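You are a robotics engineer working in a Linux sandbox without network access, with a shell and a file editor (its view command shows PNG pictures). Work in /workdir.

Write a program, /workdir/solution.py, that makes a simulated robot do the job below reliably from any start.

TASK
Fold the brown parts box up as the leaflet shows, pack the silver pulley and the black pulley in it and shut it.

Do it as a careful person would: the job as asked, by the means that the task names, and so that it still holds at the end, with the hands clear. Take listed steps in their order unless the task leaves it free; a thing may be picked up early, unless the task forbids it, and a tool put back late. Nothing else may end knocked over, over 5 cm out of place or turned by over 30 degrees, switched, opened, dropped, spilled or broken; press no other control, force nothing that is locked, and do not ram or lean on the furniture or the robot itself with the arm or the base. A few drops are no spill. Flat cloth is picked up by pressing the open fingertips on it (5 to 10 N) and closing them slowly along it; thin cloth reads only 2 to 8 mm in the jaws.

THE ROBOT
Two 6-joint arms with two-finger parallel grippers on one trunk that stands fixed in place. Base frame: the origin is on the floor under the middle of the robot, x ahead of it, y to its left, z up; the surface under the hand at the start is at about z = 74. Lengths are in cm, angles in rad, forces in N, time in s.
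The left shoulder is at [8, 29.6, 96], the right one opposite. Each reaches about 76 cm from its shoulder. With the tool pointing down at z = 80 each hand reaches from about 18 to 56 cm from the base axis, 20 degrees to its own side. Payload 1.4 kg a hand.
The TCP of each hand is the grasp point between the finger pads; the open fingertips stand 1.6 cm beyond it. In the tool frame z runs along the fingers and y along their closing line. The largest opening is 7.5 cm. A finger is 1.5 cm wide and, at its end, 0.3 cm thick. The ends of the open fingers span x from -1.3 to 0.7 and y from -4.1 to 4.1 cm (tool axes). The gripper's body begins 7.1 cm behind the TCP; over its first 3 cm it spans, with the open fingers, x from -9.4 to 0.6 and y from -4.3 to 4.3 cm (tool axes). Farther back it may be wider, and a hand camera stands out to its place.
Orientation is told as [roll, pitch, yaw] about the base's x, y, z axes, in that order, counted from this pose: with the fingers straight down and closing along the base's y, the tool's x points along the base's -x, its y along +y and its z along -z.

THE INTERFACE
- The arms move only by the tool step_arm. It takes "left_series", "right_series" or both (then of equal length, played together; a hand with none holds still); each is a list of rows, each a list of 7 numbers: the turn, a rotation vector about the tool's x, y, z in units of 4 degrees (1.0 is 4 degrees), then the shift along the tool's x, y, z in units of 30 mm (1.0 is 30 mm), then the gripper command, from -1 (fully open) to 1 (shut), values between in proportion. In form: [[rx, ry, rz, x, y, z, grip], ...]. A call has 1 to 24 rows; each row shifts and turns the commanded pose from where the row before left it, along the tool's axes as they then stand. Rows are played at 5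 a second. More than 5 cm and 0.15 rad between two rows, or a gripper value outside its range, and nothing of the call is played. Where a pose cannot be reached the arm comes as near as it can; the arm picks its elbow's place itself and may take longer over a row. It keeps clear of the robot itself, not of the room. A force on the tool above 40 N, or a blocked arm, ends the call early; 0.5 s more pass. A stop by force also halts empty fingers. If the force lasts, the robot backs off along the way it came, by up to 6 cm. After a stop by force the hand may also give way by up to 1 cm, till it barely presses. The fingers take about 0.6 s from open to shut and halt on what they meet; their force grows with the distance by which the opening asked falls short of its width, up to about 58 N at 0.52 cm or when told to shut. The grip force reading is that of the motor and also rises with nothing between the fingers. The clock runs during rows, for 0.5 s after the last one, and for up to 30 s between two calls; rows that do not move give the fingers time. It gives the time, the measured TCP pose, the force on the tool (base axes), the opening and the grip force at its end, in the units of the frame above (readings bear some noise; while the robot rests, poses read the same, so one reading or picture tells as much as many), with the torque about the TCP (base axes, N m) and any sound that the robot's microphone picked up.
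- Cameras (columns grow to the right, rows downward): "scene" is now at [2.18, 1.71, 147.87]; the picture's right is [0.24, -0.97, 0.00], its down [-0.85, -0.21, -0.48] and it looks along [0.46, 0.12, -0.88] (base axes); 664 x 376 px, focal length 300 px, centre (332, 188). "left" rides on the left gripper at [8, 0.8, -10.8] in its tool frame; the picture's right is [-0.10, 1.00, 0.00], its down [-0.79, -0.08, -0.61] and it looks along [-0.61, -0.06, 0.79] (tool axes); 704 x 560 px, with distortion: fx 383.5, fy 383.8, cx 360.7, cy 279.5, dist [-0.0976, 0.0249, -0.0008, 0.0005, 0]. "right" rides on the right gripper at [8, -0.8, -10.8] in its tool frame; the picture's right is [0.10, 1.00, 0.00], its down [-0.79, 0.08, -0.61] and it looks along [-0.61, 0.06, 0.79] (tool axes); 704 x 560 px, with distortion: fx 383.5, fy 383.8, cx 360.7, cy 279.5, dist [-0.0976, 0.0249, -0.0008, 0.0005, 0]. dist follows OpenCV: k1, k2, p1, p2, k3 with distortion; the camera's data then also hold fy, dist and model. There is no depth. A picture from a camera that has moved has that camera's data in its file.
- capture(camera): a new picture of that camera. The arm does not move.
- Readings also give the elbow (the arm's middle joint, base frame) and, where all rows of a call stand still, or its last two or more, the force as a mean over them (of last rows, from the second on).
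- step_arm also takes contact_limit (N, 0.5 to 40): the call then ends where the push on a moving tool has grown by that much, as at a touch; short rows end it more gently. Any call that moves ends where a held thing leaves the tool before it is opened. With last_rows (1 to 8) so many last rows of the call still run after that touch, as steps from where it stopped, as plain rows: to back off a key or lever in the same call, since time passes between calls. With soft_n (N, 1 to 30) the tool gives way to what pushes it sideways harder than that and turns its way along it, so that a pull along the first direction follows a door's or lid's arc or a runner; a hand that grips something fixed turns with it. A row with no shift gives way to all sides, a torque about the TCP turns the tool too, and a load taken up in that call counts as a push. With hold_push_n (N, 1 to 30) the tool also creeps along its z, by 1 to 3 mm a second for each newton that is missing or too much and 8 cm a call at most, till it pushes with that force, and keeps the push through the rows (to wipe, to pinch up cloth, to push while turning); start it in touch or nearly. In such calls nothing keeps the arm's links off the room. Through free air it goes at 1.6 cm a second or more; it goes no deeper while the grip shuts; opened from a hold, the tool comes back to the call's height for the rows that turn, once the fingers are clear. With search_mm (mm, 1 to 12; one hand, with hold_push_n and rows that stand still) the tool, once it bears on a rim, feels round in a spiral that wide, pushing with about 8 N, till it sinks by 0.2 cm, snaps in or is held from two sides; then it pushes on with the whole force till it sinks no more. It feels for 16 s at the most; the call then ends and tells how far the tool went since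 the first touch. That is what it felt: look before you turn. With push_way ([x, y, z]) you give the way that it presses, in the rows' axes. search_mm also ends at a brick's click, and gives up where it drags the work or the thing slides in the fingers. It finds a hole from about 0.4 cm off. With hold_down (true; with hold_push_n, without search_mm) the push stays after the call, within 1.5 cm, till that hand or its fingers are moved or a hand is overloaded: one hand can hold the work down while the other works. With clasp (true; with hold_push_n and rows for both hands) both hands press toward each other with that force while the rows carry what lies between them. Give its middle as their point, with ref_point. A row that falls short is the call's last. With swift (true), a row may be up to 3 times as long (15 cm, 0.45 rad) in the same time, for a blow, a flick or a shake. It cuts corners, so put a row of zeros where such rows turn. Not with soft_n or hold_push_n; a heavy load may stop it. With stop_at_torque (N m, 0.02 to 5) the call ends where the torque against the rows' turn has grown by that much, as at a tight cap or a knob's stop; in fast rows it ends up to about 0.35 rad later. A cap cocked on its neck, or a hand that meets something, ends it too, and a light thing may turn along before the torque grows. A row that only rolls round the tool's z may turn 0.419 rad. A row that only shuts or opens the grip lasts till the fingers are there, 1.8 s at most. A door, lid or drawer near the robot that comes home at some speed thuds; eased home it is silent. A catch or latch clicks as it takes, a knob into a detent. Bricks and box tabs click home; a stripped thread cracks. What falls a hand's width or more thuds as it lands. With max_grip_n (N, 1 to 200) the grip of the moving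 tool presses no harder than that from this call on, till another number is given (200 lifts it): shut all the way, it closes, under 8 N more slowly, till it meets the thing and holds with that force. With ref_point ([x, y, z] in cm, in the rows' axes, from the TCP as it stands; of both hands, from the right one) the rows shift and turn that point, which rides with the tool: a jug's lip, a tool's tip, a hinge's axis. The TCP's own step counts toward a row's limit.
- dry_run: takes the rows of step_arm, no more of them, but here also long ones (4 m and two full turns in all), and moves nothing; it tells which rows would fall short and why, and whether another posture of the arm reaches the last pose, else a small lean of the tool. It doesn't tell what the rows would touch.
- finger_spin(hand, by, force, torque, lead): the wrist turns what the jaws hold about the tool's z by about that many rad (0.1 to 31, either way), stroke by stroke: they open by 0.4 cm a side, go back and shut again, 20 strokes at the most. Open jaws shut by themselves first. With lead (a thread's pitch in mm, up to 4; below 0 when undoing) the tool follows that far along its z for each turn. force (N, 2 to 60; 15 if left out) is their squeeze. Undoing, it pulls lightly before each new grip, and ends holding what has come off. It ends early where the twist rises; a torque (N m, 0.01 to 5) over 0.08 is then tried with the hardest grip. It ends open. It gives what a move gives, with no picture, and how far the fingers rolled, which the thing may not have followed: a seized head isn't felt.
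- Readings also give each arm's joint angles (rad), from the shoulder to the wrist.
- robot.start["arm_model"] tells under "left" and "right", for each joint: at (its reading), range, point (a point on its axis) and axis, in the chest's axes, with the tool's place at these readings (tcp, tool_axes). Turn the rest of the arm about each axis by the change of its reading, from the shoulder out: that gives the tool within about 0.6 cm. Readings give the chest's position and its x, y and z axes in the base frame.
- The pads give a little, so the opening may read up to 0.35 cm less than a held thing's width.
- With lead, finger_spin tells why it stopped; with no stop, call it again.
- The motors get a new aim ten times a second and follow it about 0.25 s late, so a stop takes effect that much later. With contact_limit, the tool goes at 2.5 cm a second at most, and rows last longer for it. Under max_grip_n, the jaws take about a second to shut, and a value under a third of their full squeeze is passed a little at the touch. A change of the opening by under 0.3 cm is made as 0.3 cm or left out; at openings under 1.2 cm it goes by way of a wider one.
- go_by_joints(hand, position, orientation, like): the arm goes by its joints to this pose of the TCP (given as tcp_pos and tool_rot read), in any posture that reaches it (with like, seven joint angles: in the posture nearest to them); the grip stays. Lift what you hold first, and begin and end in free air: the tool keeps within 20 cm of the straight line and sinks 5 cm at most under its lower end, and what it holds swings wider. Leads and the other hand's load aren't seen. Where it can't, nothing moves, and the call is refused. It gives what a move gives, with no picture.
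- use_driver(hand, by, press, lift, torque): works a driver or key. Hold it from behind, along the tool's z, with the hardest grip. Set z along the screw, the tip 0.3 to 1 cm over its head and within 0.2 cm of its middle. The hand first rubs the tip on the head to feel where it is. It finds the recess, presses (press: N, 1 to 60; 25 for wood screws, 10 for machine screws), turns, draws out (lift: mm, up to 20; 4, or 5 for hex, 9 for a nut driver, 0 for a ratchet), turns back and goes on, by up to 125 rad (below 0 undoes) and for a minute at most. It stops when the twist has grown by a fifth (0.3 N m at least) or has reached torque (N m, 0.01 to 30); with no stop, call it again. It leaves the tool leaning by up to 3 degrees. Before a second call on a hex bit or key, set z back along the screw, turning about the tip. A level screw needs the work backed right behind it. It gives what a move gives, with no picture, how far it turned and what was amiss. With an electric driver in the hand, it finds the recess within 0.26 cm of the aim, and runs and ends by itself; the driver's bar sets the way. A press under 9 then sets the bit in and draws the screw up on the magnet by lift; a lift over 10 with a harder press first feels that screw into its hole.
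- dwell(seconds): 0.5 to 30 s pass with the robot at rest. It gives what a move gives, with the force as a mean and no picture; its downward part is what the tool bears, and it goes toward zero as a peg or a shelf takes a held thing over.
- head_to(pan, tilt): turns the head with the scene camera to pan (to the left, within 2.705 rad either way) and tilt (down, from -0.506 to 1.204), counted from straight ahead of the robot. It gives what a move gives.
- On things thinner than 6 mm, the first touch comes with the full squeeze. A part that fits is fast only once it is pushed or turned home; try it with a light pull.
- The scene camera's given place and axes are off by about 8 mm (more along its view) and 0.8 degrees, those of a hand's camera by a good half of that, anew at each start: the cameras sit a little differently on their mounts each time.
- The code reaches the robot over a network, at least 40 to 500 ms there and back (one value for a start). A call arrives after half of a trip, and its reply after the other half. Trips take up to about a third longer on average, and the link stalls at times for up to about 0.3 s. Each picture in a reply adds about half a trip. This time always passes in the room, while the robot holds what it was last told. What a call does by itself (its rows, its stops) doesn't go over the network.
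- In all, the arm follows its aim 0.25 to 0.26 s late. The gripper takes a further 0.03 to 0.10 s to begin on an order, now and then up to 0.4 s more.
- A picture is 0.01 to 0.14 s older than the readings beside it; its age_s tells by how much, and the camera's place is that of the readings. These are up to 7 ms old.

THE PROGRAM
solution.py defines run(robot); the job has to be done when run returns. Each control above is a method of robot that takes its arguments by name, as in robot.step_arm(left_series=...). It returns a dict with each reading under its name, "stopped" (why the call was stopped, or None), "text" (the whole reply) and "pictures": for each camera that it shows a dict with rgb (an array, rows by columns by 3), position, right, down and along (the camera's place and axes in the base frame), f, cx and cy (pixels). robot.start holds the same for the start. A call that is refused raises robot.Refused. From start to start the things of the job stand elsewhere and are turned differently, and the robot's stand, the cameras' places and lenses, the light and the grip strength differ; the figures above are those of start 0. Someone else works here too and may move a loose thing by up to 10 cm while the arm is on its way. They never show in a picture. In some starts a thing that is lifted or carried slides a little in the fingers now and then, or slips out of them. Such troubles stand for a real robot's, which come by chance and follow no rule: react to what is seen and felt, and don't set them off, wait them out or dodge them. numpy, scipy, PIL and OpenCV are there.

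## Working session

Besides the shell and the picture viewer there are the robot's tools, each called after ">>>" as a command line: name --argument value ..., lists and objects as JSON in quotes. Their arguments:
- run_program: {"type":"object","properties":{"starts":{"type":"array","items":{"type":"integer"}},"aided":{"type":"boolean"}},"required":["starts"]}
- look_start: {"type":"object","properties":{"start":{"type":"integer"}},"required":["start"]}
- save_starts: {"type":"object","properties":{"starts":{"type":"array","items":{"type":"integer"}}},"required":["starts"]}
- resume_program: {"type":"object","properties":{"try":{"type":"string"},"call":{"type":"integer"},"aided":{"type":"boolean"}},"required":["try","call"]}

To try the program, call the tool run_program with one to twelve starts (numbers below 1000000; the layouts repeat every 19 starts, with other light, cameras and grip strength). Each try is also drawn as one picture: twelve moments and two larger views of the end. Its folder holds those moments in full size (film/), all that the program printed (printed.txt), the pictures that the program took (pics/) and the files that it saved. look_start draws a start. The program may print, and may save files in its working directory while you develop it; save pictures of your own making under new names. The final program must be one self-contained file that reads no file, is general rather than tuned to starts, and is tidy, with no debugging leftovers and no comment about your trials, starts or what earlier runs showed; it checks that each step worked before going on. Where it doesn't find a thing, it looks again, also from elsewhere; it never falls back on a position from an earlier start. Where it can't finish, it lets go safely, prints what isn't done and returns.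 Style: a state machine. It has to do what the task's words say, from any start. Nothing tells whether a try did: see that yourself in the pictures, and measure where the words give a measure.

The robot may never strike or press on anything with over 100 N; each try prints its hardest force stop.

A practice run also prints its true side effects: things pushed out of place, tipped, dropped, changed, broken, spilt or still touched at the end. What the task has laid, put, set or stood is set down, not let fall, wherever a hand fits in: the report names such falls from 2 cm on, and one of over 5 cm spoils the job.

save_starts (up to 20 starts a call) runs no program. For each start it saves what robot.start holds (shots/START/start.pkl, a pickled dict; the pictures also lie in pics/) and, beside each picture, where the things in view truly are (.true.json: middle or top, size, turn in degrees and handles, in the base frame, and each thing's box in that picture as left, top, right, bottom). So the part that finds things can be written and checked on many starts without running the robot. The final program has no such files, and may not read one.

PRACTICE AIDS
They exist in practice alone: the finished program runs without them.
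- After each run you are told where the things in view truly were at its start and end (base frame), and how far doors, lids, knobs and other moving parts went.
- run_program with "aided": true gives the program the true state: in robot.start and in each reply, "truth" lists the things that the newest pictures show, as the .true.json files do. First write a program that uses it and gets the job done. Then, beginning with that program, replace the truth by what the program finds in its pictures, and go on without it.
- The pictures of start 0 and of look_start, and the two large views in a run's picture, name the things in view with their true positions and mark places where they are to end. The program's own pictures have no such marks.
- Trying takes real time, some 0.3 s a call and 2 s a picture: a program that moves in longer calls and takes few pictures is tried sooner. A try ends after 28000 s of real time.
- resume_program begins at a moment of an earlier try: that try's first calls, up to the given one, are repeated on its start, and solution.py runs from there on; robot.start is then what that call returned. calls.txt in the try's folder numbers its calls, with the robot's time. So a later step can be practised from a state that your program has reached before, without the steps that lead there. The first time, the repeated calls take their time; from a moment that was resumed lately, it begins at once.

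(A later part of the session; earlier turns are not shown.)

```bash
cd /workdir; W=150 w/lg 154 | grep -v "^  see" | head -70
```

```text
== /workdir/runs/154_start7
566 pinch flap left [-3.   27.34  0.3 ] 0.0 
  570 l to [-3.   27.24  0.37] err [ 0.01  0.24 -0.23] [0.2 0.2 0. ] w7.5/7.5 g0.1 F [ 1.  1. 25.] FL=17 B(42.9,11.1,74.2,0.0,0)
  571 l to [-3.   27.1   0.36] err [ 0.02  0.36 -0.23] [ 0.3  0.  -0. ] w7.5/7.2 g0.0 F [ 2.  1. 24.] FL=17 B(42.9,11.1,74.2,0.0,0)
  572 l to [-3.   26.93  0.36] err [-0.    0.34 -0.2 ] [ 0.4  0.1 -0. ] w7.1/6.9 g0.1 F [ 1.  1. 24.] FL=17 B(42.9,11.1,74.2,0.0,0)
  573 l to [-3.   26.75  0.36] err [ 0.02  0.39 -0.21] [0.5 0.2 0.1] w6.7/6.5 g14.0 F [ 1.  1. 24.] FL=19 B(42.9,11.1,74.2,0.0,0)
  574 l to [-3.   26.99  0.59] err [-0.    0.3  -0.21] [0.6 0.  0. ] w6.0/0.0 g12.9 F [-1. -1. 23.] FL=28 B(42.9,11.0,74.2,0.0,0)
  575 l to [-3.   27.23  0.76] err [ 0.07  0.17 -0.24] [-0.2 -0.2  0.2] w5.5/0.0 g7.2 F [ 1.  0. 25.] FL=33 B(42.9,10.9,74.2,0.0,0)
  576 l to [-3.   27.35  0.9 ] err [ 0.05 -0.03 -0.23] [-1.3  0.   0.4] w5.4/0.0 g2.4 F [ 1.  0. 23.] FL=39 B(42.9,10.9,74.2,0.0,0)
  577 l to [-3.   27.27  1.07] err [ 0.05  0.04 -0.22] [-1.  -0.3  0.4] w5.1/0.0 g4.6 F [ 2. -1. 24.] FL=44 B(42.9,10.8,74.2,0.0,0)
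  578 l to [-3.   27.2   1.18] err [ 0.07  0.08 -0.27] [-0.5 -0.5  0.5] w4.4/0.0 g4.8 F [-1. -3. 23.] FL=47 B(42.9,10.5,74.2,0.0,0)
578 holding 49.52 1.76 0.56 
  579 l to [-3.   27.35  1.38] err [ 0.07 -0.2  -0.19] [-1.5 -0.5  0.4] w4.1/4.2 g5.3 F [-1. -3. 25.] FL=55 B(42.9,10.4,74.2,0.0,0)
  580 l to [-3.   27.13  1.43] err [ 0.07 -0.13 -0.12] [-1.5 -0.   0.5] w4.0/3.8 g0.0 F [ 0. -2. 26.] FL=62 B(42.9,10.4,74.2,0.0,0)
  581 l to [-3.   26.99  1.32] err [ 0.1   0.14 -0.1 ] [-0.8 -0.4  0.3] w3.6/3.5 g6.4 F [ 0. -1. 24.] FL=56 B(43.0,10.2,74.2,0.0,0)
   NOTE 582 stopped in row 8 (left hand): the held thing left the tool; the commanded pose is now the measured one
  582 l to [-3.   26.8   1.19] err [-0.08  0.93  0.55] [ 1.9  0.5 -0.2] w2.9/3.0 g0.0 F [1. 0. 1.] FL=31 B(43.0,9.7,74.2,0.0,0)
584 held flap 3.0 0.1 FL=31 B(43.0,9.7,74.2,0.0,0)
  585 l to [-3.   26.92  1.27] err [ 0.1   0.56 -0.14] [ 0.9 -0.1  0.2] w3.2/3.3 g0.0 F [ 1. -2. 22.] FL=31 B(43.0,9.7,74.2,0.0,0)
MARK 588 flap t=1449 FL=31 B(43.0,9.7,74.2,0.0,0)
588 pinch flap left [-3.   27.34  0.3 ] 0.0 
  592 l to [-3.   26.96  0.37] err [ 0.03  0.29 -0.22] [ 0.2  0.1 -0.2] w7.5/7.5 g0.0 F [ 2.  1. 23.] FL=31 B(43.0,9.7,74.2,0.0,0)
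  593 l to [-3.   26.84  0.36] err [ 0.02  0.38 -0.21] [ 0.4  0.  -0.1] w7.5/7.3 g0.0 F [ 1.  2. 24.] FL=31 B(43.0,9.7,74.2,0.0,0)
  594 l to [-3.   26.66  0.36] err [ 0.02  0.29 -0.23] [ 0.1  0.1 -0.1] w6.8/6.9 g0.1 F [ 0.  1. 23.] FL=31 B(43.0,9.7,74.2,0.0,0)
  595 l to [-3.   26.49  0.36] err [ 0.04  0.41 -0.2 ] [0.8 0.3 0.1] w6.7/6.6 g8.9 F [-0.  0. 25.] FL=32 B(43.0,9.7,74.2,0.0,0)
  596 l to [-3.   26.74  0.59] err [ 0.03  0.3  -0.21] [ 0.3 -0.   0.3] w6.2/0.0 g8.1 F [ 2. -1. 23.] FL=41 B(43.0,9.6,74.2,0.0,0)
596 holding 41.5 3.6 1.26 
  597 l to [-3.   26.57  0.91] err [ 0.02  0.25 -0.19] [-0.3  0.1  0.3] w5.8/5.8 g3.0 F [-0. -1. 23.] FL=55 B(43.0,9.6,74.2,0.0,0)
  598 l to [-3.   26.25  1.16] err [ 0.06  0.32 -0.15] [-0.5 -0.1  0.4] w5.5/5.3 g0.1 F [-1.  0. 24.] FL=66 B(43.0,9.6,74.2,0.0,0)
  599 l to [-3.   25.87  1.31] err [ 0.03  0.55 -0.11] [ 0.1 -0.1  0.3] w4.8/4.7 g0.1 F [ 0. -1. 25.] FL=76 B(43.0,9.5,74.2,0.0,0)
  600 l to [-3.   25.46  1.35] err [ 0.07  0.81 -0.1 ] [ 1.3 -0.6  0.2] w4.0/4.0 g4.7 F [-1. -1. 23.] FL=85 B(43.0,9.3,74.2,0.0,0)
601 held flap 3.99 4.9 FL=85 B(43.0,9.3,74.2,0.0,0)
  602 l to [-3.   25.59  1.42] err [ 0.06  0.8  -0.09] [ 1.7 -0.6  0.2] w4.2/4.3 g0.0 F [ 1. -2. 23.] FL=80 B(43.0,9.3,74.2,0.0,0)
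MARK 605 flap t=1492 FL=49 B(43.0,9.2,74.2,0.0,0)
605 pinch flap left [-3.   27.34  0.3 ] 0.0 
  609 l to [-3.   26.33  0.5 ] err [ 0.02  0.22 -0.22] [-0.   0.2 -0.1] w7.5/7.5 g0.1 F [ 1.  2. 25.] FL=49 B(43.0,9.2,74.2,0.0,0)
  610 l to [-3.   25.88  0.81] err [-0.01  0.3  -0.19] [-0.1  0.1  0.2] w6.7/6.7 g0.0 F [ 2. -1. 25.] FL=58 B(43.0,9.2,74.2,0.0,0)
  611 l to [-3.   25.57  1.06] err [-0.02  0.4  -0.16] [-0.1  0.1  0.3] w6.3/6.2 g0.0 F [ 1.  0. 24.] FL=68 B(43.0,9.3,74.2,0.0,0)
  612 l to [-3.   25.22  1.22] err [-0.02  0.44 -0.14] [-0.2 -0.2  0.4] w5.7/5.6 g0.0 F [-0. -0. 24.] FL=83 B(43.0,9.3,74.2,0.0,0)
  613 l to [-3.   24.84  1.28] err [ 0.    0.45 -0.08] [ 0.2 -0.2  0.4] w5.0/4.9 g0.1 F [-0. -0. 24.] FL=97 B(43.0,9.3,74.2,0.0,0)
614 held flap 5.05 0.0 FL=97 B(43.0,9.3,74.2,0.0,0)
  615 l to [-3.   24.98  1.33] err [-0.04  0.42 -0.16] [ 0.4 -0.1  0.5] w5.0/5.2 g0.2 F [-1. -2. 24.] FL=97 B(43.0,9.3,74.2,0.0,0)
MARK 618 flap t=1528 FL=56 B(43.0,9.2,74.2,0.0,0)
618 pinch right wing left [ 8.68 23.3   0.3 ] 0.0 
  622 l to [10.53 23.3   1.2 ] err [0.15 0.07 0.33] [ 0.2 -0.5 -0.1] w4.2/4.1 g0.0 F [ 0. -0.  0.]  B(43.0,9.2,74.2,0.0,0)
  623 l to [ 9.23 23.3   0.  ] err [ 1.   -0.06  0.28] [ 0.  -2.8 -0.2] w4.2/4.1 g1.5 F [ 8. -1.  3.]  B(43.0,9.2,74.2,0.0,0)
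  624 l to [ 9.74 23.3   0.13] err [ 0.32  0.02 -0.46] [-0.3 -1.  -0.3] w4.2/4.1 g0.0 F [ 2.  0. 25.]  B(43.0,9.2,74.2,0.0,0)
  625 l to [ 9.74 23.3   0.13] err [-0.08 -0.06 -0.44] [-0.1 -0.1 -0.3] w3.3/0.0 g22.7 F [ 4. -1. 25.]  B(43.1,9.2,74.2,0.0,0)
  626 l to [ 9.08 23.3   1.17] err [-0.68 -0.17 -1.03] [-0.5  1.6 -0.1] w0.0/0.0 g44.7 F [-2.  0. 19.] RW=4 B(43.1,9.2,74.2,1.0,0)
626 held right wing 0.0 RW=4 B(43.1,9.2,74.2,1.0,0)
MARK 629 right wing t=1556 RW=4 B(43.0,9.1,74.2,1.0,0)
629 pinch right wing left [ 8.68 23.3   0.3 ] 0.0 
  633 l to [10.52 23.3   1.2 ] err [ 0.12 -0.2   0.42] [ 0.  -0.7 -0.3] w4.1/4.1 g0.1 F [-2.  0. -0.] RW=4 B(43.0,9.1,74.2,1.0,0)
  634 l to [ 9.23 23.3   0.  ] err [ 0.89 -0.07  0.15] [-0.1 -1.8 -0.4] w4.1/4.1 g1.3 F [8. 0. 5.] RW=4 B(43.0,9.1,74.2,1.0,0)
  635 l to [ 9.74 23.3   0.13] err [ 0.23 -0.17 -0.59] [-0.5 -0.6 -0.5] w4.1/4.1 g0.0 F [ 2. -2. 24.] RW=4 B(43.0,9.1,74.2,1.0,0)
  636 l to [ 9.74 23.3   0.13] err [-0.15 -0.17 -0.57] [-0.4  0.1 -0.4] w3.3/0.0 g20.6 F [ 2. -1. 24.] RW=5 B(43.0,9.1,74.2,1.0,0)
  637 l to [ 9.08 23.3   1.17] err [ 0.38 -0.29 -0.43] [-1.  -0.5 -0.5] w2.8/0.0 g22.0 F [-0. -0. 18.] RW=41 B(43.0,9.1,74.2,1.0,0)
638 held right wing 2.77 RW=41 B(43.0,9.1,74.2,1.0,0)
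MARK 641 right wing t=1587 RW=20 B(43.0,9.1,74.2,1.0,0)
641 pinch right wing left [ 8.68 23.3   0.3 ] 0.0 
  645 l to [ 8.48 23.3   0.37] err [ 0.02 -0.14 -0.3 ] [-0.5 -0.2 -0.1] w7.5/7.5 g0.0 F [ 2.  0. 24.] RW=20 B(43.0,9.1,74.2,1.0,0)
  646 l to [ 8.35 23.3   0.36] err [ 0.12 -0.14 -0.31] [-0.5 -0.2 -0.1] w7.5/7.3 g0.0 F [ 1. -0. 23.] RW=20 B(43.0,9.1,74.2,1.0,0)
  647 l to [ 8.18 23.3   0.36] err [ 0.1  -0.12 -0.34] [-0.4 -0.1 -0.1] w7.1/6.9 g0.0 F [ 1. -0. 24.] RW=20 B(43.0,9.1,74.2,1.0,0)
  648 l to [ 8.   23.3   0.36] err [ 0.13 -0.1  -0.33] [-0.4 -0.4 -0. ] w6.8/6.6 g16.2 F [ 1.  0. 24.] RW=21 B(43.0,9.1,74.2,1.0,0)
  649 l to [ 8.21 23.3   0.59] err [-0.   -0.21 -0.36] [-0.5  0.3 -0.1] w6.2/0.0 g12.8 F [-1. -1. 23.] RW=28 B(43.0,9.1,74.2,1.0,0)
  650 l to [ 8.32 23.3   0.77] err [-0.21 -0.19 -0.36] [-0.7  0.8 -0.1] w5.9/0.0 g6.0 F [ 1. -1. 24.] RW=36 B(43.0,9.0,74.2,2.0,0)
  651 l to [ 8.28 23.3   0.95] err [-0.18 -0.29 -0.36] [-0.6  0.6 -0. ] w5.3/0.0 g4.8 F [ 1.  1. 23.] RW=38 B(42.9,9.0,74.2,2.0,0)
651 holding 46.09 2.68 0.79 
  652 l to [ 8.14 23.3   1.3 ] err [-0.53 -0.14 -0.43] [-0.6  1.8  0.1] w4.8/4.7 g5.6 F [-3. -0. 25.] RW=54 B(42.9,9.0,74.2,2.0,0)
  653 l to [ 7.61 23.3   1.41] err [-0.01 -0.23 -0.12] [-0.6  0.2 -0.2] w4.0/3.9 g0.2 F [-2.  0. 20.] RW=67 B(42.8,8.9,74.2,2.0,0)
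```

```bash
cd /workdir; wc -l s/*.py; W=170 w/lg 154 | tail -40
```

```text
   141 s/a_kin.py
    89 s/b_box.py
   243 s/c_rig.py
   279 s/d_eye.py
   151 s/e_ways.py
   210 s/f_base.py
   178 s/g_ready.py
   228 s/h_fold.py
   110 s/j_lid.py
   100 s/k_states.py
     5 s/t.py
    95 s/x_dev.py
  1829 total
  see 682 left [-0.4  -0.8  -0.29] 368/0.38 612/0.54 BAD FL 52 true 56 BAD WT 74 true 79 BAD IW 99 true 99
  683 l to [ 7.16 23.3   0.5 ] err [-0.04 -0.14 -0.24] [-0.1  0.2 -0.2] w7.4/7.5 g0.1 F [ 1.  1. 23.] RW=57 B(40.4,7.4,74.2,9.0,0)
  684 l to [ 6.59 23.3   0.9 ] err [-0.04 -0.06 -0.19] [-0.2  0.3  0.1] w6.3/6.4 g0.0 F [ 0. -1. 22.] RW=79 B(40.4,7.5,74.2,9.0,0)
  685 l to [ 6.07 23.3   1.16] err [ 0.06 -0.08 -0.14] [-0.3  0.3  0.1] w5.7/5.6 g0.2 F [-1. -1. 23.] RW=94 B(40.5,7.5,74.2,9.0,0)
  686 l to [ 5.52 23.3   1.21] err [-0.07 -0.05 -0.15] [-0.4  0.5  0.2] w4.7/4.6 g0.0 F [-0.  0. 24.] RW=114 B(40.5,7.5,74.2,9.0,0)
  687 l to [ 5.24 23.3   1.  ] err [-0.1  -0.05 -0.15] [ 0.1 -0.2  0.2] w3.8/3.9 g0.2 F [-3.  1. 22.] RW=135 B(40.5,7.5,74.2,9.0,0)
  688 l to [ 4.36 23.3   0.71] err [-0.58 -0.18 -0.27] [0.  0.9 0.1] w4.5/4.4 g0.3 F [-1. -1.  4.] RW=87 B(39.5,6.6,74.2,14.0,0)
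689 held right wing 4.46 0.1 RW=87 B(39.5,6.6,74.2,14.0,0)
  690 l to [ 5.38 23.3   1.06] err [-1.89 -0.12 -0.39] [-0.   4.4  0.3] w4.2/4.2 g0.1 F [-3. -1. 30.] RW=102 B(39.5,6.6,74.2,14.0,0)
  see 693 left [-0.3  -0.72 -0.31] 310/0.41 628/0.49 RW=76 BAD FL 52 true 56 BAD RS 85 true 90 BAD WT 73 true 79 BAD IW 99 true 99
MARK 693 right wing t=1729 RW=75 B(39.6,6.6,74.2,14.0,0)
693 pinch right wing left [ 8.68 23.3   0.3 ] 0.0 
  see 696 left [-0.55 -0.87 -0.38] 360/0.33 607/0.52 BAD FL 51 true 56 BAD WT 73 true 79 BAD IW 98 true 99
  697 l to [ 6.91 23.3   0.49] err [ 0.06 -0.19 -0.22] [-0.3 -0.3  0.2] w7.1/7.1 g0.0 F [ 1. -1. 22.] RW=75 B(39.6,6.6,74.2,14.0,0)
  698 l to [ 6.21 23.3   0.82] err [ 0.08 -0.18 -0.14] [-0.3  0.1  0.2] w5.8/5.8 g0.1 F [ 0. -1. 24.] RW=92 B(39.7,6.7,74.2,14.0,0)
  699 l to [ 5.82 23.3   1.09] err [ 0.05 -0.21 -0.15] [-0.6  0.6  0.1] w5.2/5.1 g0.0 F [-1. -1. 23.] RW=108 B(39.7,6.7,74.2,14.0,0)
  700 l to [ 5.46 23.3   1.19] err [ 0.01 -0.12 -0.1 ] [-0.6  0.4  0.2] w4.5/4.5 g0.0 F [-0.  0. 22.] RW=122 B(39.7,6.7,74.2,14.0,0)
  701 l to [ 5.22 23.3   1.  ] err [-0.03 -0.04 -0.08] [-0.1 -0.7  0.3] w4.0/3.9 g0.1 F [-1.  1. 21.] RW=137 B(39.7,6.7,74.2,14.0,0)
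  702 l to [ 4.34 23.3   0.71] err [-0.47 -0.13 -0.27] [-0.1  0.7  0.2] w4.3/4.4 g1.1 F [ 1. -1.  2.] RW=97 B(39.1,5.8,74.2,19.0,0)
703 held right wing 4.29 0.6 RW=97 B(39.1,5.8,74.2,19.0,0)
  704 l to [ 5.36 23.3   1.06] err [-1.61 -0.12 -0.3 ] [-0.4  4.3  0.3] w4.3/4.2 g0.0 F [-4. -3. 29.] RW=106 B(39.1,5.8,74.2,19.0,0)
  see 707 left [-0.37 -0.75 -0.35] 332/0.37 627/0.51 RW=75 BAD RW 75 true 79 BAD FL 51 true 56 BAD RS 86 true 90 BAD WT 72 true 79 BAD IW 97 true 99
MARK 707 right wing t=1774 RW=79 B(39.3,6.0,74.2,19.0,0)
707 pinch right wing left [ 8.68 23.3   0.3 ] 0.0 
  see 710 left [-0.43 -0.79 -0.3 ] 368/0.30 634/0.57 BAD FL 51 true 56
  711 l to [ 6.92 23.3   0.49] err [ 0.02 -0.23 -0.23] [-0.5  0.   0.1] w7.1/7.1 g0.1 F [-0. -1. 23.] RW=79 B(39.3,6.0,74.2,19.0,0)
  712 l to [ 6.22 23.3   0.82] err [ 0.1  -0.24 -0.18] [-0.6 -0.   0.1] w5.9/5.8 g0.1 F [-0. -0. 23.] RW=90 B(39.3,6.0,74.2,19.0,0)
  713 l to [ 5.82 23.3   1.09] err [ 0.06 -0.22 -0.15] [-0.5  0.5 -0. ] w5.2/5.1 g0.1 F [ 0. -1. 21.] RW=106 B(39.3,6.0,74.2,19.0,0)
  714 l to [ 5.46 23.3   1.19] err [ 0.08 -0.21 -0.11] [-0.4  0.4 -0.1] w4.6/4.5 g0.1 F [-1.  0. 24.] RW=120 B(39.4,6.0,74.2,19.0,0)
  715 l to [ 5.22 23.3   1.  ] err [ 0.04 -0.08 -0.07] [-0.3 -1.1  0.1] w4.0/3.9 g0.1 F [-2. -0. 21.] RW=135 B(39.4,6.0,74.2,19.0,0)
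  716 l to [ 4.34 23.3   0.71] err [-0.69 -0.05 -0.32] [-0.1  0.8  0.4] w4.3/4.4 g0.1 F [ 0. -1.  3.] RW=94 B(38.5,5.1,74.2,24.0,0)
717 held right wing 4.32 0.6 RW=94 B(38.5,5.1,74.1,24.0,0)
  718 l to [ 5.36 23.3   1.06] err [-1.85  0.03 -0.35] [-0.2  4.3  0.4] w4.3/4.2 g0.0 F [-5. -2. 31.] RW=103 B(38.5,5.1,74.2,24.0,0)
  see 721 left [-0.5  -0.71 -0.29] 315/0.34 618/0.51 RW=76 BAD RW 76 true 79 BAD FL 51 true 56 BAD RS 86 true 90
MARK 721 right wing t=1818 RW=79 B(38.7,5.3,74.2,24.0,0)
    j.crease('right wing',92,165)
    ~~~~~~~~^^^^^^^^^^^^^^^^^^^^^
  File "solution.py", line 1404, in crease
    raise Setback(f'the {name} does not stay up')
<run_path>.Setback: the right wing does not stay up
```

```bash
cd /workdir; cat s/e_ways.py s/h_fold.py
```

```text
# ---------------------------------------------------------------- the job

ROLL = 36           # how far a hand leans over a panel that it folds, in degrees
COMFORT = 0.13      # least joint margin of a planned pose, in rad
LEAST_ROOM = 0.04
GRIP_HEIGHT = 0.6   # of the fingertips over the underside of a pulley
BRIDGE = 0.66       # width of the wall top


class Pinch:
    """One finger stands on the card `inset` inside a crease; the other takes the panel beyond it by its edge."""

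    def __init__(self, fold, hand, along, flip, pitch):
        self.fold, self.hand, self.out = fold, hand, vec(*fold.outward, 0)
        self.axis = np.cross(self.out, Z)
        self.point = vec(*fold.point, CARD) + along * self.axis
        self.R = tool(math.degrees(math.atan2(self.out[1], self.out[0])) - 90 + 180 * flip, pitch)
        self.inset = 3.0

    def way(self, roll, width, press=0.0, rows=1, jaws=None, lift=0.0):
        Q = about(self.axis, roll)
        tip = self.point - self.inset * self.out + Q @ (self.out * width / 2 + Z * tip_drop(self.R, 0)) + Z * lift
        return Way(tip, Q @ self.R, width if jaws is None else jaws, press * (0.3 * sind(roll) * self.out - Z), rows,
                   Q @ self.out * -width / 2 * (roll > 0))

    def keys(self): return [self.way(0, 6, lift=7), self.way(-6, 6, lift=-2), self.way(ROLL + 4, 4, lift=-4), self.way(0, 6), self.way(ROLL, 4)]

    def edge(self, angle, short=0.0):
        """How far out from the crease and how high over the card the panel's outer face is, that short of its edge."""
        along = self.fold.length - short
        return along * cosd(angle) + CARD / 2 * sind(angle), along * sind(angle) - CARD / 2 * (1 + cosd(angle))

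    def bearing(self, angle, short, roll, width, push, rows):
        """The outer fingertip alone on the panel, that short of its edge."""
        Q, (out, up) = about(self.axis, roll), self.edge(angle, short)
        return Way(self.point + self.out * out + Z * up + Q @ (Z * tip_drop(self.R, 0) - self.out * width / 2), Q @ self.R, width, push, rows)

    def fingertip_short(self):
        """How far short of the edge of a panel that leans over the outer fingertip gets."""
        return max(0.9, self.fold.length - CARD - self.inset * sind(ROLL))

    def holding(self, roll, width, height):
        """The angle of a panel whose edge is held that high on the outer finger; this also tells the true inset."""
        angle = math.degrees(math.asin(min(1, (width * sind(roll) + height * cosd(roll) + CARD) / self.fold.length)))
        self.inset = np.clip(width * cosd(roll) - height * sind(roll) - self.edge(angle)[0], 0.9, self.inset)
        return angle

    def course(self, now, height, angle):
        """Rolls and openings that take the panel over to an angle. Its edge keeps its place on the finger for as long as friction holds it."""
        short, angles = self.fingertip_short(), np.linspace(now + 5, angle, 16)
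        free = min([at for at in angles if at - self.touching(at, height)[0] > 48] + [100])
        steps = [self.touching(at, np.interp(at, (free, 120), (height, short))) if at < 120 else self.touching(at, 0, short) for at in angles]
        return np.minimum(steps, (ROLL, OPEN))

    def touching(self, angle, height, short=0.0):
        """Roll and opening at which that point of the panel lies that high on the outer finger."""
        out, up = self.edge(angle, short)
        span = math.hypot(self.inset + out, up)
        return math.degrees(math.atan2(up, self.inset + out) - math.asin(min(1, height / span))), math.sqrt(max(span ** 2 - height ** 2, 0))


# slack: how far along the crease a pinch may sit; load: the force that bears on the panel when it is bent right over
Fold = namedtuple('Fold', 'point outward length slack load', defaults=(5,))
FOLDS = {'right side': Fold((9.15, 0), (1, 0), 3.92, 4, 23), 'left side': Fold((-9.15, 0), (-1, 0), 3.92, 4, 23),
         'inner wall': Fold((0, -12.73), (0, -1), 3.74, 3), 'front wall': Fold((0, -8.16), (0, -1), 4.7, 3),
         'right wing': Fold((8.68, 20.8), (1, 0), 3.14, 2.5), 'left wing': Fold((-8.68, 20.8), (-1, 0), 3.14, 2.5),
         'flap': Fold((0, 27.34), (0, 1), 3.16, 3)}
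EARS = {'left front ear': (-1, -1), 'right front ear': (1, -1), 'left back ear': (-1, 1), 'right back ear': (1, 1)}


FOOT = vec(0, -8.16, CARD / 2)      # the front wall's crease


def heading(angle): return vec(0, -cosd(angle), sind(angle))
def ridge(wall, top): return FOOT + 3.91 * heading(wall) + BRIDGE * heading(wall + top)


class Clamp:
    """One finger behind the front wall, the other over the hem that it carries."""
    HEIGHT = 2.5

    def __init__(self, hand, yaw, pitch, x): self.hand, self.R, self.x = hand, tool(yaw, pitch), x

    def way(self, wall, lean, width, push=NONE, rows=1, back=0.0, height=HEIGHT):
        """The outer fingertip that high up on the front wall."""
        Q, outer = about(X, lean), FOOT + X * self.x + height * heading(wall) + CARD / 2 * heading(wall - 90)
        return Way(outer + Q @ vec(0, width / 2, back + tip_drop(self.R, 0) / 2), Q @ self.R, width, push, rows)

    def before(self, back=0.0, rows=1):
        """The outer fingertip just over the mat, outside the front wall."""
        return self.way(12, 50, OPEN, rows=rows, back=back, height=5.8)

    def shut(self, lean=0, push=NONE): return self.way(90, lean, 1, push, 5, height=2.1)._replace(width=0)

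    def on_hem(self, hem, push=NONE, rows=1):
        """The front wall upright, and the hem bent by that angle."""
        inner = ridge(90, 0.42 * hem) + 2.2 * heading(90 + hem) + CARD / 2 * heading(hem)
        span, lean = inner[1] - FOOT[1] + CARD / 2, max(0, math.degrees(math.atan2(inner[2] - CARD / 2 - self.HEIGHT, inner[1] - FOOT[1] + CARD / 2)))
        Q, width = about(X, lean), span / cosd(lean)
        return Way(inner + X * self.x + Q @ vec(0, -width / 2, tip_drop(self.R, 0) / 2), Q @ self.R, width, push, rows)


def finger_corners(R, depth):
    """Corners of the shut fingers that far behind their end, from the middle of their end."""
    return np.array([[x * (0.7 + 0.8 * depth * (x < 0)), y * (0.3 + 0.2 * depth), -depth] for x in (-1, 1) for y in (-1, 1)]) @ R.T


class Sweep:
    """Shut fingertips against the outer face of an ear. An ear that is pushed by its upper edge jams on the floor,
    so the tips lead, start low and lift it over the first part of its way."""

    def __init__(self, name, hand, R, follow):
        (self.sx, self.sy), self.hand, self.R, self.follow = EARS[name], hand, R, follow
        self.up, self.inward = self.side_axes(80)

    def side_axes(self, side): return vec(self.sx * cosd(side), 0, sind(side)), vec(-self.sx * sind(side), 0, cosd(side))

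    def at_side(self, side, face, push=0.0, lift=0.0, rows=1):
        """Fingertips on the inner (1) or outer (-1) face of the ear's side wall, with the wall at that angle."""
        up, inward = self.side_axes(side)
        reach = (np.r_[finger_corners(self.R, 0), finger_corners(self.R, 1.2)] @ inward * -face).max()
        return Way(vec(self.sx * 9.15, self.sy * 5.5, CARD / 2 + lift) + up * 2.6 + inward * face * (reach + CARD / 2), self.R, 0.0, -inward * face * push, rows)

    def touch(self, angle, height):
        """Fingertips, tool axes, the ear's normal, and how much farther the fingers stand out at its upper edge than at their end."""
        along, normal = cosd(angle) * self.sy * Y + sind(angle) * self.inward, cosd(angle) * self.inward - sind(angle) * self.sy * Y
        R = rot_z(math.radians(self.sx * self.sy * self.follow * max(angle, 0))) @ self.R
        corners = np.r_[finger_corners(R, 0), finger_corners(R, 3.9 - height)]
        reach = corners @ normal
        lever = np.average(corners @ along, weights=np.exp(4 * reach))
        tip = vec(self.sx * 9.15, self.sy * 7.82, 0) + self.up * height + along * (3.4 - lever) - normal * (reach.max() + CARD / 2)
        return tip, R, normal, reach[4:].max() - reach[:4].max()

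    def way(self, angle, push=0.0, lift=0.0, rows=1, height=None):
        tip, R, normal, _ = self.touch(angle, height or np.interp(angle, (-25, 45, 105, 150), (1, 1.7, 2.1, 1.6)))
        return Way(tip + Z * lift, R, 0.0, normal * push, rows)

    def penalty(self): return sum(weight * max(0, self.touch(angle, 1.5)[3] + 0.15) for angle, weight in ((10, 0.15), (40, 0.08), (85, 0.08), (130, 0.03)))


def grip_offset(R):
    """Where the fingertips are from the middle of the underside of a pulley that they hold."""
    return 0.9 * R[:, 2] * [1, 1, 0] + Z * (GRIP_HEIGHT + tip_drop(R, 0) / 2)


def upright_tools(leans=(0, 14, 27)):
    """Tool axes all round, upright and leaning every way, with the lean of each."""
    return [(about(rot_z(math.radians(way)) @ X, lean) @ tool(yaw), lean) for yaw in range(0, 360, 30)
            for lean in leans for way in range(0, 360 if lean else 1, 45)]


    # ---- folding

    def pinch_at(self, name):
        fold = FOLDS[name]
        pinches = [Pinch(fold, hand, along, flip, pitch) for hand in SIGN for along in np.linspace(-fold.slack, fold.slack, 5)
                   for flip in (0, 1) for pitch in (-24, -12, 0, 12, 22)]
        avoid = Shape(self.angles).rims(without=[name] + ['front wall'] * (name == 'inner wall'))
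        pinch = pinches[self.pick([(p.hand, p.keys(), 0.25 * abs(p.R[2, 0])) for p in pinches], 'the ' + name, avoid)]
        self.note('pinch', name, pinch.hand, pinch.point, math.degrees(math.asin(pinch.R[2, 0])))
        self.rig.park(OTHER[pinch.hand])
        return pinch

    def hover(self, hand, way):
        planned = self.box
        self.approach(hand, way)
        self.sense(hand)
        if apart(self.box, planned) > 2.5:
            raise Setback('the box has moved')

    def reach_out(self, name):
        """How far beyond its crease a panel reaches, with what it carries."""
        shape, fold = Shape(self.angles), FOLDS[name]
        carried = CARRIES[NAMES.index(name)][RIM_PANEL] & ~np.isin(RIM_PANEL, [NAMES.index(ear) for ear in EARS]) & (np.abs(RIM[:, 1] + 16.7) > 0.15)
        return float(((shape.points()[carried, :2] - fold.point) @ fold.outward).max())

    def land(self, pinch, name, roll, wide, press):
        """Come down astride the panel and stand the inner finger on the card."""
        aside = pinch.out * np.clip(pinch.inset + self.reach_out(name) + 0.8 - wide, 0, 1.5)
        above = [pinch.way(-2.3, wide, lift=lift) for lift in (7, 1)]
        self.hover(pinch.hand, above[0]._replace(tip=above[0].tip + aside))
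        self.move(pinch.hand, [above[1]._replace(tip=above[1].tip + aside), pinch.way(-2.3, wide, lift=0.8, rows=2), pinch.way(-2.3, wide, 0, 2),
                               pinch.way(roll, wide, press, 4)], max_grip_n=200)

    def leave_pinch(self, pinch, name, roll, width, press, most, also=()):
        wide = min(OPEN, max(6.3, width + 1))
        self.move(pinch.hand, [pinch.way(roll, width + 0.3, press, jaws=min(OPEN, width + 1)), pinch.way(roll, wide, press * 0.8, 2),
                               pinch.way(roll, wide, 0, 5), pinch.way(roll * 0.8, wide, lift=3.5), pinch.way(0, wide, lift=7)], max_grip_n=200)
        self.sense(pinch.hand, [(name, -1, most), *also] + [('wall top', 0, most / 2)] * (name == 'inner wall'))

    def bite(self, name):
        """Take a flat panel by its cut edge and roll the hand, far enough for the panel to stay off the mat."""
        pinch, now, press = self.pinch_at(name), max(self.angle(name), 0), 26
        pinch.inset = 1.0
        hand, span = pinch.hand, pinch.inset + pinch.edge(now)[0]
        dip, clear = -20 / span, pinch.inset + self.reach_out(name) + 0.8 - span

        def sliding(aside, lift, push=NONE, rows=1):
            way = pinch.way(1.7 * dip, span, lift=lift)
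            return Way(way.tip + pinch.out * aside, way.R, span, push, rows)
        self.hover(hand, pinch.way(0, span, lift=7))
        self.steer(hand, [sliding(clear, 5), sliding(clear, 1.2), sliding(clear, 1.2, rows=2)], max_grip_n=200)
        self.move(hand, [sliding(clear, 0, -Z * 3, 4), sliding(-0.5, 0, -Z * 3 - pinch.out * 3, 5)])
        self.move(hand, [pinch.way(dip, span, press / 3, 3), pinch.way(dip, span, press, 2)])
        self.move(hand, [pinch.way(dip, span, press, jaws=0), pinch.way(dip, span, press, 4, jaws=0)], max_grip_n=24)
        span = self.arms[hand].opening
        self.move(hand, [pinch.way(roll, span, press, 2, jaws=0) for roll in range(0, 33, 4)])
        if self.arms[hand].opening > pinch.fold.length - 1:
            self.rig.wait(5)
        self.note('held', name, self.arms[hand].opening)
        self.leave_pinch(pinch, name, 32, span, press, 50)

    def take_edge(self, pinch, now, press):
        """Close on the edge of a low panel and roll the hand with it till it is steep enough to slide along the finger.
        Returns its angle then, and how high on the finger it touches."""
        hand, arm, (out, height) = pinch.hand, self.arms[pinch.hand], pinch.edge(now)
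        for width in pinch.inset + out + np.arange(0.3, -1.2, -0.35):
            self.move(hand, [pinch.way(1, width, press, 3)])
            if arm.squeeze > 4:
                pinch.inset = max(0.9, arm.opening - out)
                break
        roll, height = 1, max(0.3, height)
        while now - roll < 32 and roll < 20:
            roll += 4
            self.move(hand, [pinch.way(roll, arm.opening - 0.15, press, 3, jaws=0)], max_grip_n=5.5 - roll / 7)
            now = pinch.holding(roll, arm.opening, height)
        arm.width = arm.opening
        self.note('holding', now, pinch.inset, height)
        return now, height

    def bend(self, name, angle):
        """Bend a panel that stands off the mat over to that angle and hold it there, so that the crease sets."""
        pinch, now, press = self.pinch_at(name), min(self.angle(name), 88), 25
        hand, reach, height = pinch.hand, max(self.reach_out(name), 0.3), pinch.edge(now)[1] - 0.4
        pinch.inset = np.clip(6.9 - reach, 0.9, 5.3)
        self.land(pinch, name, 1 if now < 42 else 3, min(OPEN, pinch.inset + reach + 1), press)
        if now < 42:
            now, height = self.take_edge(pinch, now, press)
        steps = pinch.course(now, height, min(angle, 140))
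        for stage in np.array_split(steps, 4):
            self.move(hand, [pinch.way(roll, width, press, 2) for roll, width in stage], max_grip_n=200)
        (roll, width), short = steps[-1], pinch.fingertip_short()
        bears = angle > 140 and short < 1
        if bears:
            self.move(hand, [pinch.bearing(140 + share * (angle - 140), short, roll * (1 - 0.8 * share), width + 0.5 * share, -pinch.fold.load * (Z + 0.2 * pinch.out), 3)
                             for share in (0.2, 0.4, 0.6, 0.8, 1, 1)])
        self.rig.wait(15)
        self.note('held', name, self.arms[hand].opening, self.arms[hand].squeeze)
        self.move(hand, [pinch.way(roll, width + 0.3, press, 10 if bears else 1)])
        ears = [ear for ear in EARS if bears and 'side' in name and ear.startswith(name[:4])]
        self.angles.update(dict.fromkeys(ears, -22))
        self.leave_pinch(pinch, name, roll, width, press, 0.72 * angle, [(ear, -50, 5) for ear in ears])

    def crease(self, name, goal, most):
        """Work on a panel till it stays at the goal angle, bending it no farther than `most`."""
        for _ in range(7):
            if self.angle(name) >= goal:
                return
            if self.angle(name) < 9:
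                self.bite(name)
            else:
                self.bend(name, most)
            self.mark(name)
        raise Setback(f'the {name} does not stay up')

    def fold_ear(self, name, goal=150):
        """Sweep an ear round with the shut fingertips and hold it there. Its side wall is leant out before,
        so that the ear clears the floor, and is set upright again once both its ears are in."""
        side, start = name.split()[0] + ' side', min(self.angles[name], 60) - (25 if self.angles[name] < 20 else 35)
        last = all(self.angles[ear] > 60 for ear in EARS if ear != name and ear.startswith(name[:4]))
        sweeps = [Sweep(name, hand, R, follow) for hand in SIGN for R, _ in upright_tools((0, 14, 25)) for follow in (0, 0.3, 0.6)]
        options = [(s.hand, [s.way(start, lift=6)] + [s.way(a) for a in (start, 20, 80, goal)], s.penalty()) for s in sweeps]
        i, (holder, hold) = self.pick_with_holder(options, [(x, y) for x in (-4, 4) for y in (-12, -4, 4, 14, 22)], 'the ' + name)
        sweep, hand, way = sweeps[i], sweeps[i].hand, sweeps[i].way
        self.note('ear', hand, holder, hold.tip, sweep.R[:, 2], sweep.R[:, 0], sweep.follow, options[i][2])
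        self.rig.park(hand)
        self.hold_down(holder, hold, 12)
        self.hover(hand, way(start, lift=6))
        self.steer(hand, [sweep.at_side(120, 1, lift=3.5), sweep.at_side(120, 1, rows=4)], max_grip_n=200)
        self.steer(hand, [sweep.at_side(95, 1, rows=3)])
        self.move(hand, [sweep.at_side(66, 1, 0.7, rows=6), sweep.at_side(66, 1, 0.7, rows=2)])
        self.move(hand, [sweep.at_side(105, 1, rows=3), sweep.at_side(105, 1, lift=3.5), way(start, lift=5)])
        self.steer(hand, [way(start, rows=5)])
        for stage in np.array_split(np.linspace(start, goal, 30), 5):
            self.steer(hand, [way(a, 0.7) for a in stage], axes=(0.5, 0.5, 0.5))
        self.move(hand, [way(goal, 0.7, rows=2)])
        self.rig.wait(10)
        self.note('held', name)
        self.move(hand, [way(a, height=1.2) for a in np.linspace(goal, 45, 10)] + [way(45, lift=5)])
        if last:
            self.steer(hand, [sweep.at_side(50, -1, lift=4), sweep.at_side(50, -1, rows=4)])
            self.steer(hand, [sweep.at_side(80, -1, rows=4)])
            self.move(hand, [sweep.at_side(98, -1, 2, rows=5), sweep.at_side(98, -1, 2, rows=4)])
            self.move(hand, [sweep.at_side(65, -1, rows=4), sweep.at_side(65, -1, lift=4), way(45, lift=6)])
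        self.let_go(holder)
        self.angles[side] = 89 if last else 80
        self.sense(hand, [(name, -50, 115), (side, 65, 98)])

    def crease_top(self):
        """Push the inner wall upright, take it by its root and roll the hand, so that the narrow wall top stands up too."""
        name, press = 'inner wall', 32
        pinch = self.pinch_at(name)
        hand, arm, pinch.inset = pinch.hand, self.arms[pinch.hand], 2.2
        span, wide = pinch.inset + CARD / 2, min(OPEN, pinch.inset + self.reach_out(name) + 0.8)
        self.land(pinch, name, -20 / wide, wide, press / 2)
        self.move(hand, [pinch.way(-17 / w, w, press / 2, 2) for w in np.linspace(wide - 0.5, span, 6)] + [pinch.way(-20 / span, span, press, 3)])
        self.move(hand, [pinch.way(-20 / span, span, press, jaws=0), pinch.way(-20 / span, span, press, 4, jaws=0)], max_grip_n=28)
        for roll in (-4, 0, 4, 8, 12, 16, 24, 32, 40):
            span, pinch.inset = arm.opening, arm.opening + 0.3
            self.move(hand, [pinch.way(roll, span, press, 2, jaws=0)] * 2)
        self.rig.wait(10)
        self.note('held', name, arm.opening)
        self.move(hand, [pinch.way(roll, span, press * roll / 60, 2, jaws=0) for roll in (30, 20, 12)])
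        tip = pinch.way(12, span).tip
        self.move(hand, [Way(tip + Z * dz, about(pinch.axis, 12) @ pinch.R, width, rows=3) for dz, width in ((0.2, 1.5), (1, 3), (2, 5), (8, 5))], max_grip_n=200)
        self.sense(hand, [('inner wall', 0, 70), ('wall top', 0, 90)])

    def plan_lock(self):
        """A clamp for the front wall, and how the other hand holds the box down."""
        clamps = [Clamp(hand, yaw, pitch, x) for hand in SIGN for yaw in (0, 180) for pitch in (-30, -20, -10, 0, 12, 24) for x in (-5, -2.5, 0, 2.5, 5)]
        pressing = self.worth(self.rate([(c.hand, [c.way(90, lean, 1, back=-4) for lean in (0, -22)], 0.0) for c in clamps])[0], 0.0)
        options = [(c.hand, [c.before(5), c.way(90, 50, 5), c.way(90, 0, 1)], max(0, COMFORT - worth) + 0.002 * abs(c.x)) for c, worth in zip(clamps, pressing)]
        holds = self.holds([(0, y) for y in (0, 3.5, 11, 15)])
        worth, choice = self.best_pair(options, holds, (), Shape(self.angles).rims())
        return worth, choice and (clamps[choice[0]], holds[choice[1]][1][1])

    def raise_front(self, clamp):
        hand = clamp.hand
        self.hover(hand, clamp.before(5))
        self.steer(hand, [clamp.before(1.5, 4)], max_grip_n=200)
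        self.steer(hand, [clamp.before(0, 3)])
        self.move(hand, [clamp.way(25, 50, OPEN, rows=5, height=3)])
        for stage in np.array_split(np.linspace(35, 100, 15), 5):
            self.steer(hand, [clamp.way(a, max(0, 80 - a), OPEN, heading(a + 90) * min(4, (a - 25) / 5)) for a in stage])
        self.steer(hand, [clamp.way(100, lean, OPEN, Y * 6, height=2.9) for lean in (10, 20, 30, 40, 45)])
        self.steer(hand, [clamp.on_hem(self.angle('inner wall') - 30, Y * 6, 8)])

    def roll_hem(self, clamp):
        """Close the jaws on the front wall and the hem. Where the tabs catch on the floor, the inner finger draws them up."""
        hand, arm, hem = clamp.hand, self.arms[clamp.hand], self.angle('inner wall')
        for stage in np.array_split(np.linspace(hem, 176, 15), 5):
            self.steer(hand, [clamp.on_hem(a, Y * 4 - Z * np.interp(a, (hem, hem + 25, 155), (0, 3, 0))) for a in stage], axes=(1, 0.3, 0.6), max_grip_n=15)
            if arm.opening > arm.width + 1.2:
                raise Setback('the hem does not go over the ears')
        for lean, squeeze in ((0, 15), (9, 26), (15, 36)):
            self.move(hand, [clamp.shut(lean, Y * 2 + Z * lean / 5), clamp.shut(0, Y * 2)], max_grip_n=squeeze)
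            if arm.opening < 1.15:
                break
        else:
            raise Setback('the inner wall does not come up to the ears')

    def press_hem(self, clamp):
        """Lean the squeezing jaws inward, so that the inner finger draws the hem down. Tells whether its tabs clicked home."""
        clicks = self.rig.clicks
        for lean, squeeze, press in ((-18, 26, 20), (-22, 34, 25), (-22, 46, 28)):
            self.move(clamp.hand, [clamp.shut(0, Y * 2 - Z * press / 2)], max_grip_n=10)
            self.move(clamp.hand, [clamp.shut(0, Y * 2 - Z * press / 2), clamp.shut(lean / 2, Y * 2 - Z * press), clamp.shut(lean, Y * 2 - Z * press)], max_grip_n=squeeze)
            if self.rig.clicks >= clicks + 2:
                return True
        return False

    def lock(self):
        """Stand the front wall up and roll the hem down over the ears, while the other hand holds the box; then press the tabs home."""
        clamp, hold = self.choose(self.plan_lock, 'the front wall', 0.08)
        hand, holder, arm = clamp.hand, OTHER[clamp.hand], self.arms[clamp.hand]
        self.note('clamp', hand, clamp.x, clamp.R[:, 0], hold.tip, hold.R[:, 0])
        self.rig.park(hand)
        self.hold_down(holder, hold, 22)
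        self.raise_front(clamp)
        self.mark('upright')
        self.roll_hem(clamp)
        self.let_go(holder)
        self.rig.park(holder)
        self.mark('clamped')
        locked = self.press_hem(clamp)
        self.move(hand, [clamp.shut(-10, -Z * 5)._replace(width=arm.opening + 2)], max_grip_n=200)
        self.move(hand, [clamp.way(90, 0, arm.opening + 0.5, rows=3), clamp.way(90, 0, arm.opening + 1, back=7)])
        self.angles.update(dict.fromkeys(('front wall', 'wall top', 'inner wall', 'left front ear', 'right front ear', 'left side', 'right side'), 90))
        self.sense(hand, [] if locked else SIDES + [('front wall', 10, 100), ('inner wall', 20, 100), ('wall top', 20, 100)])
```

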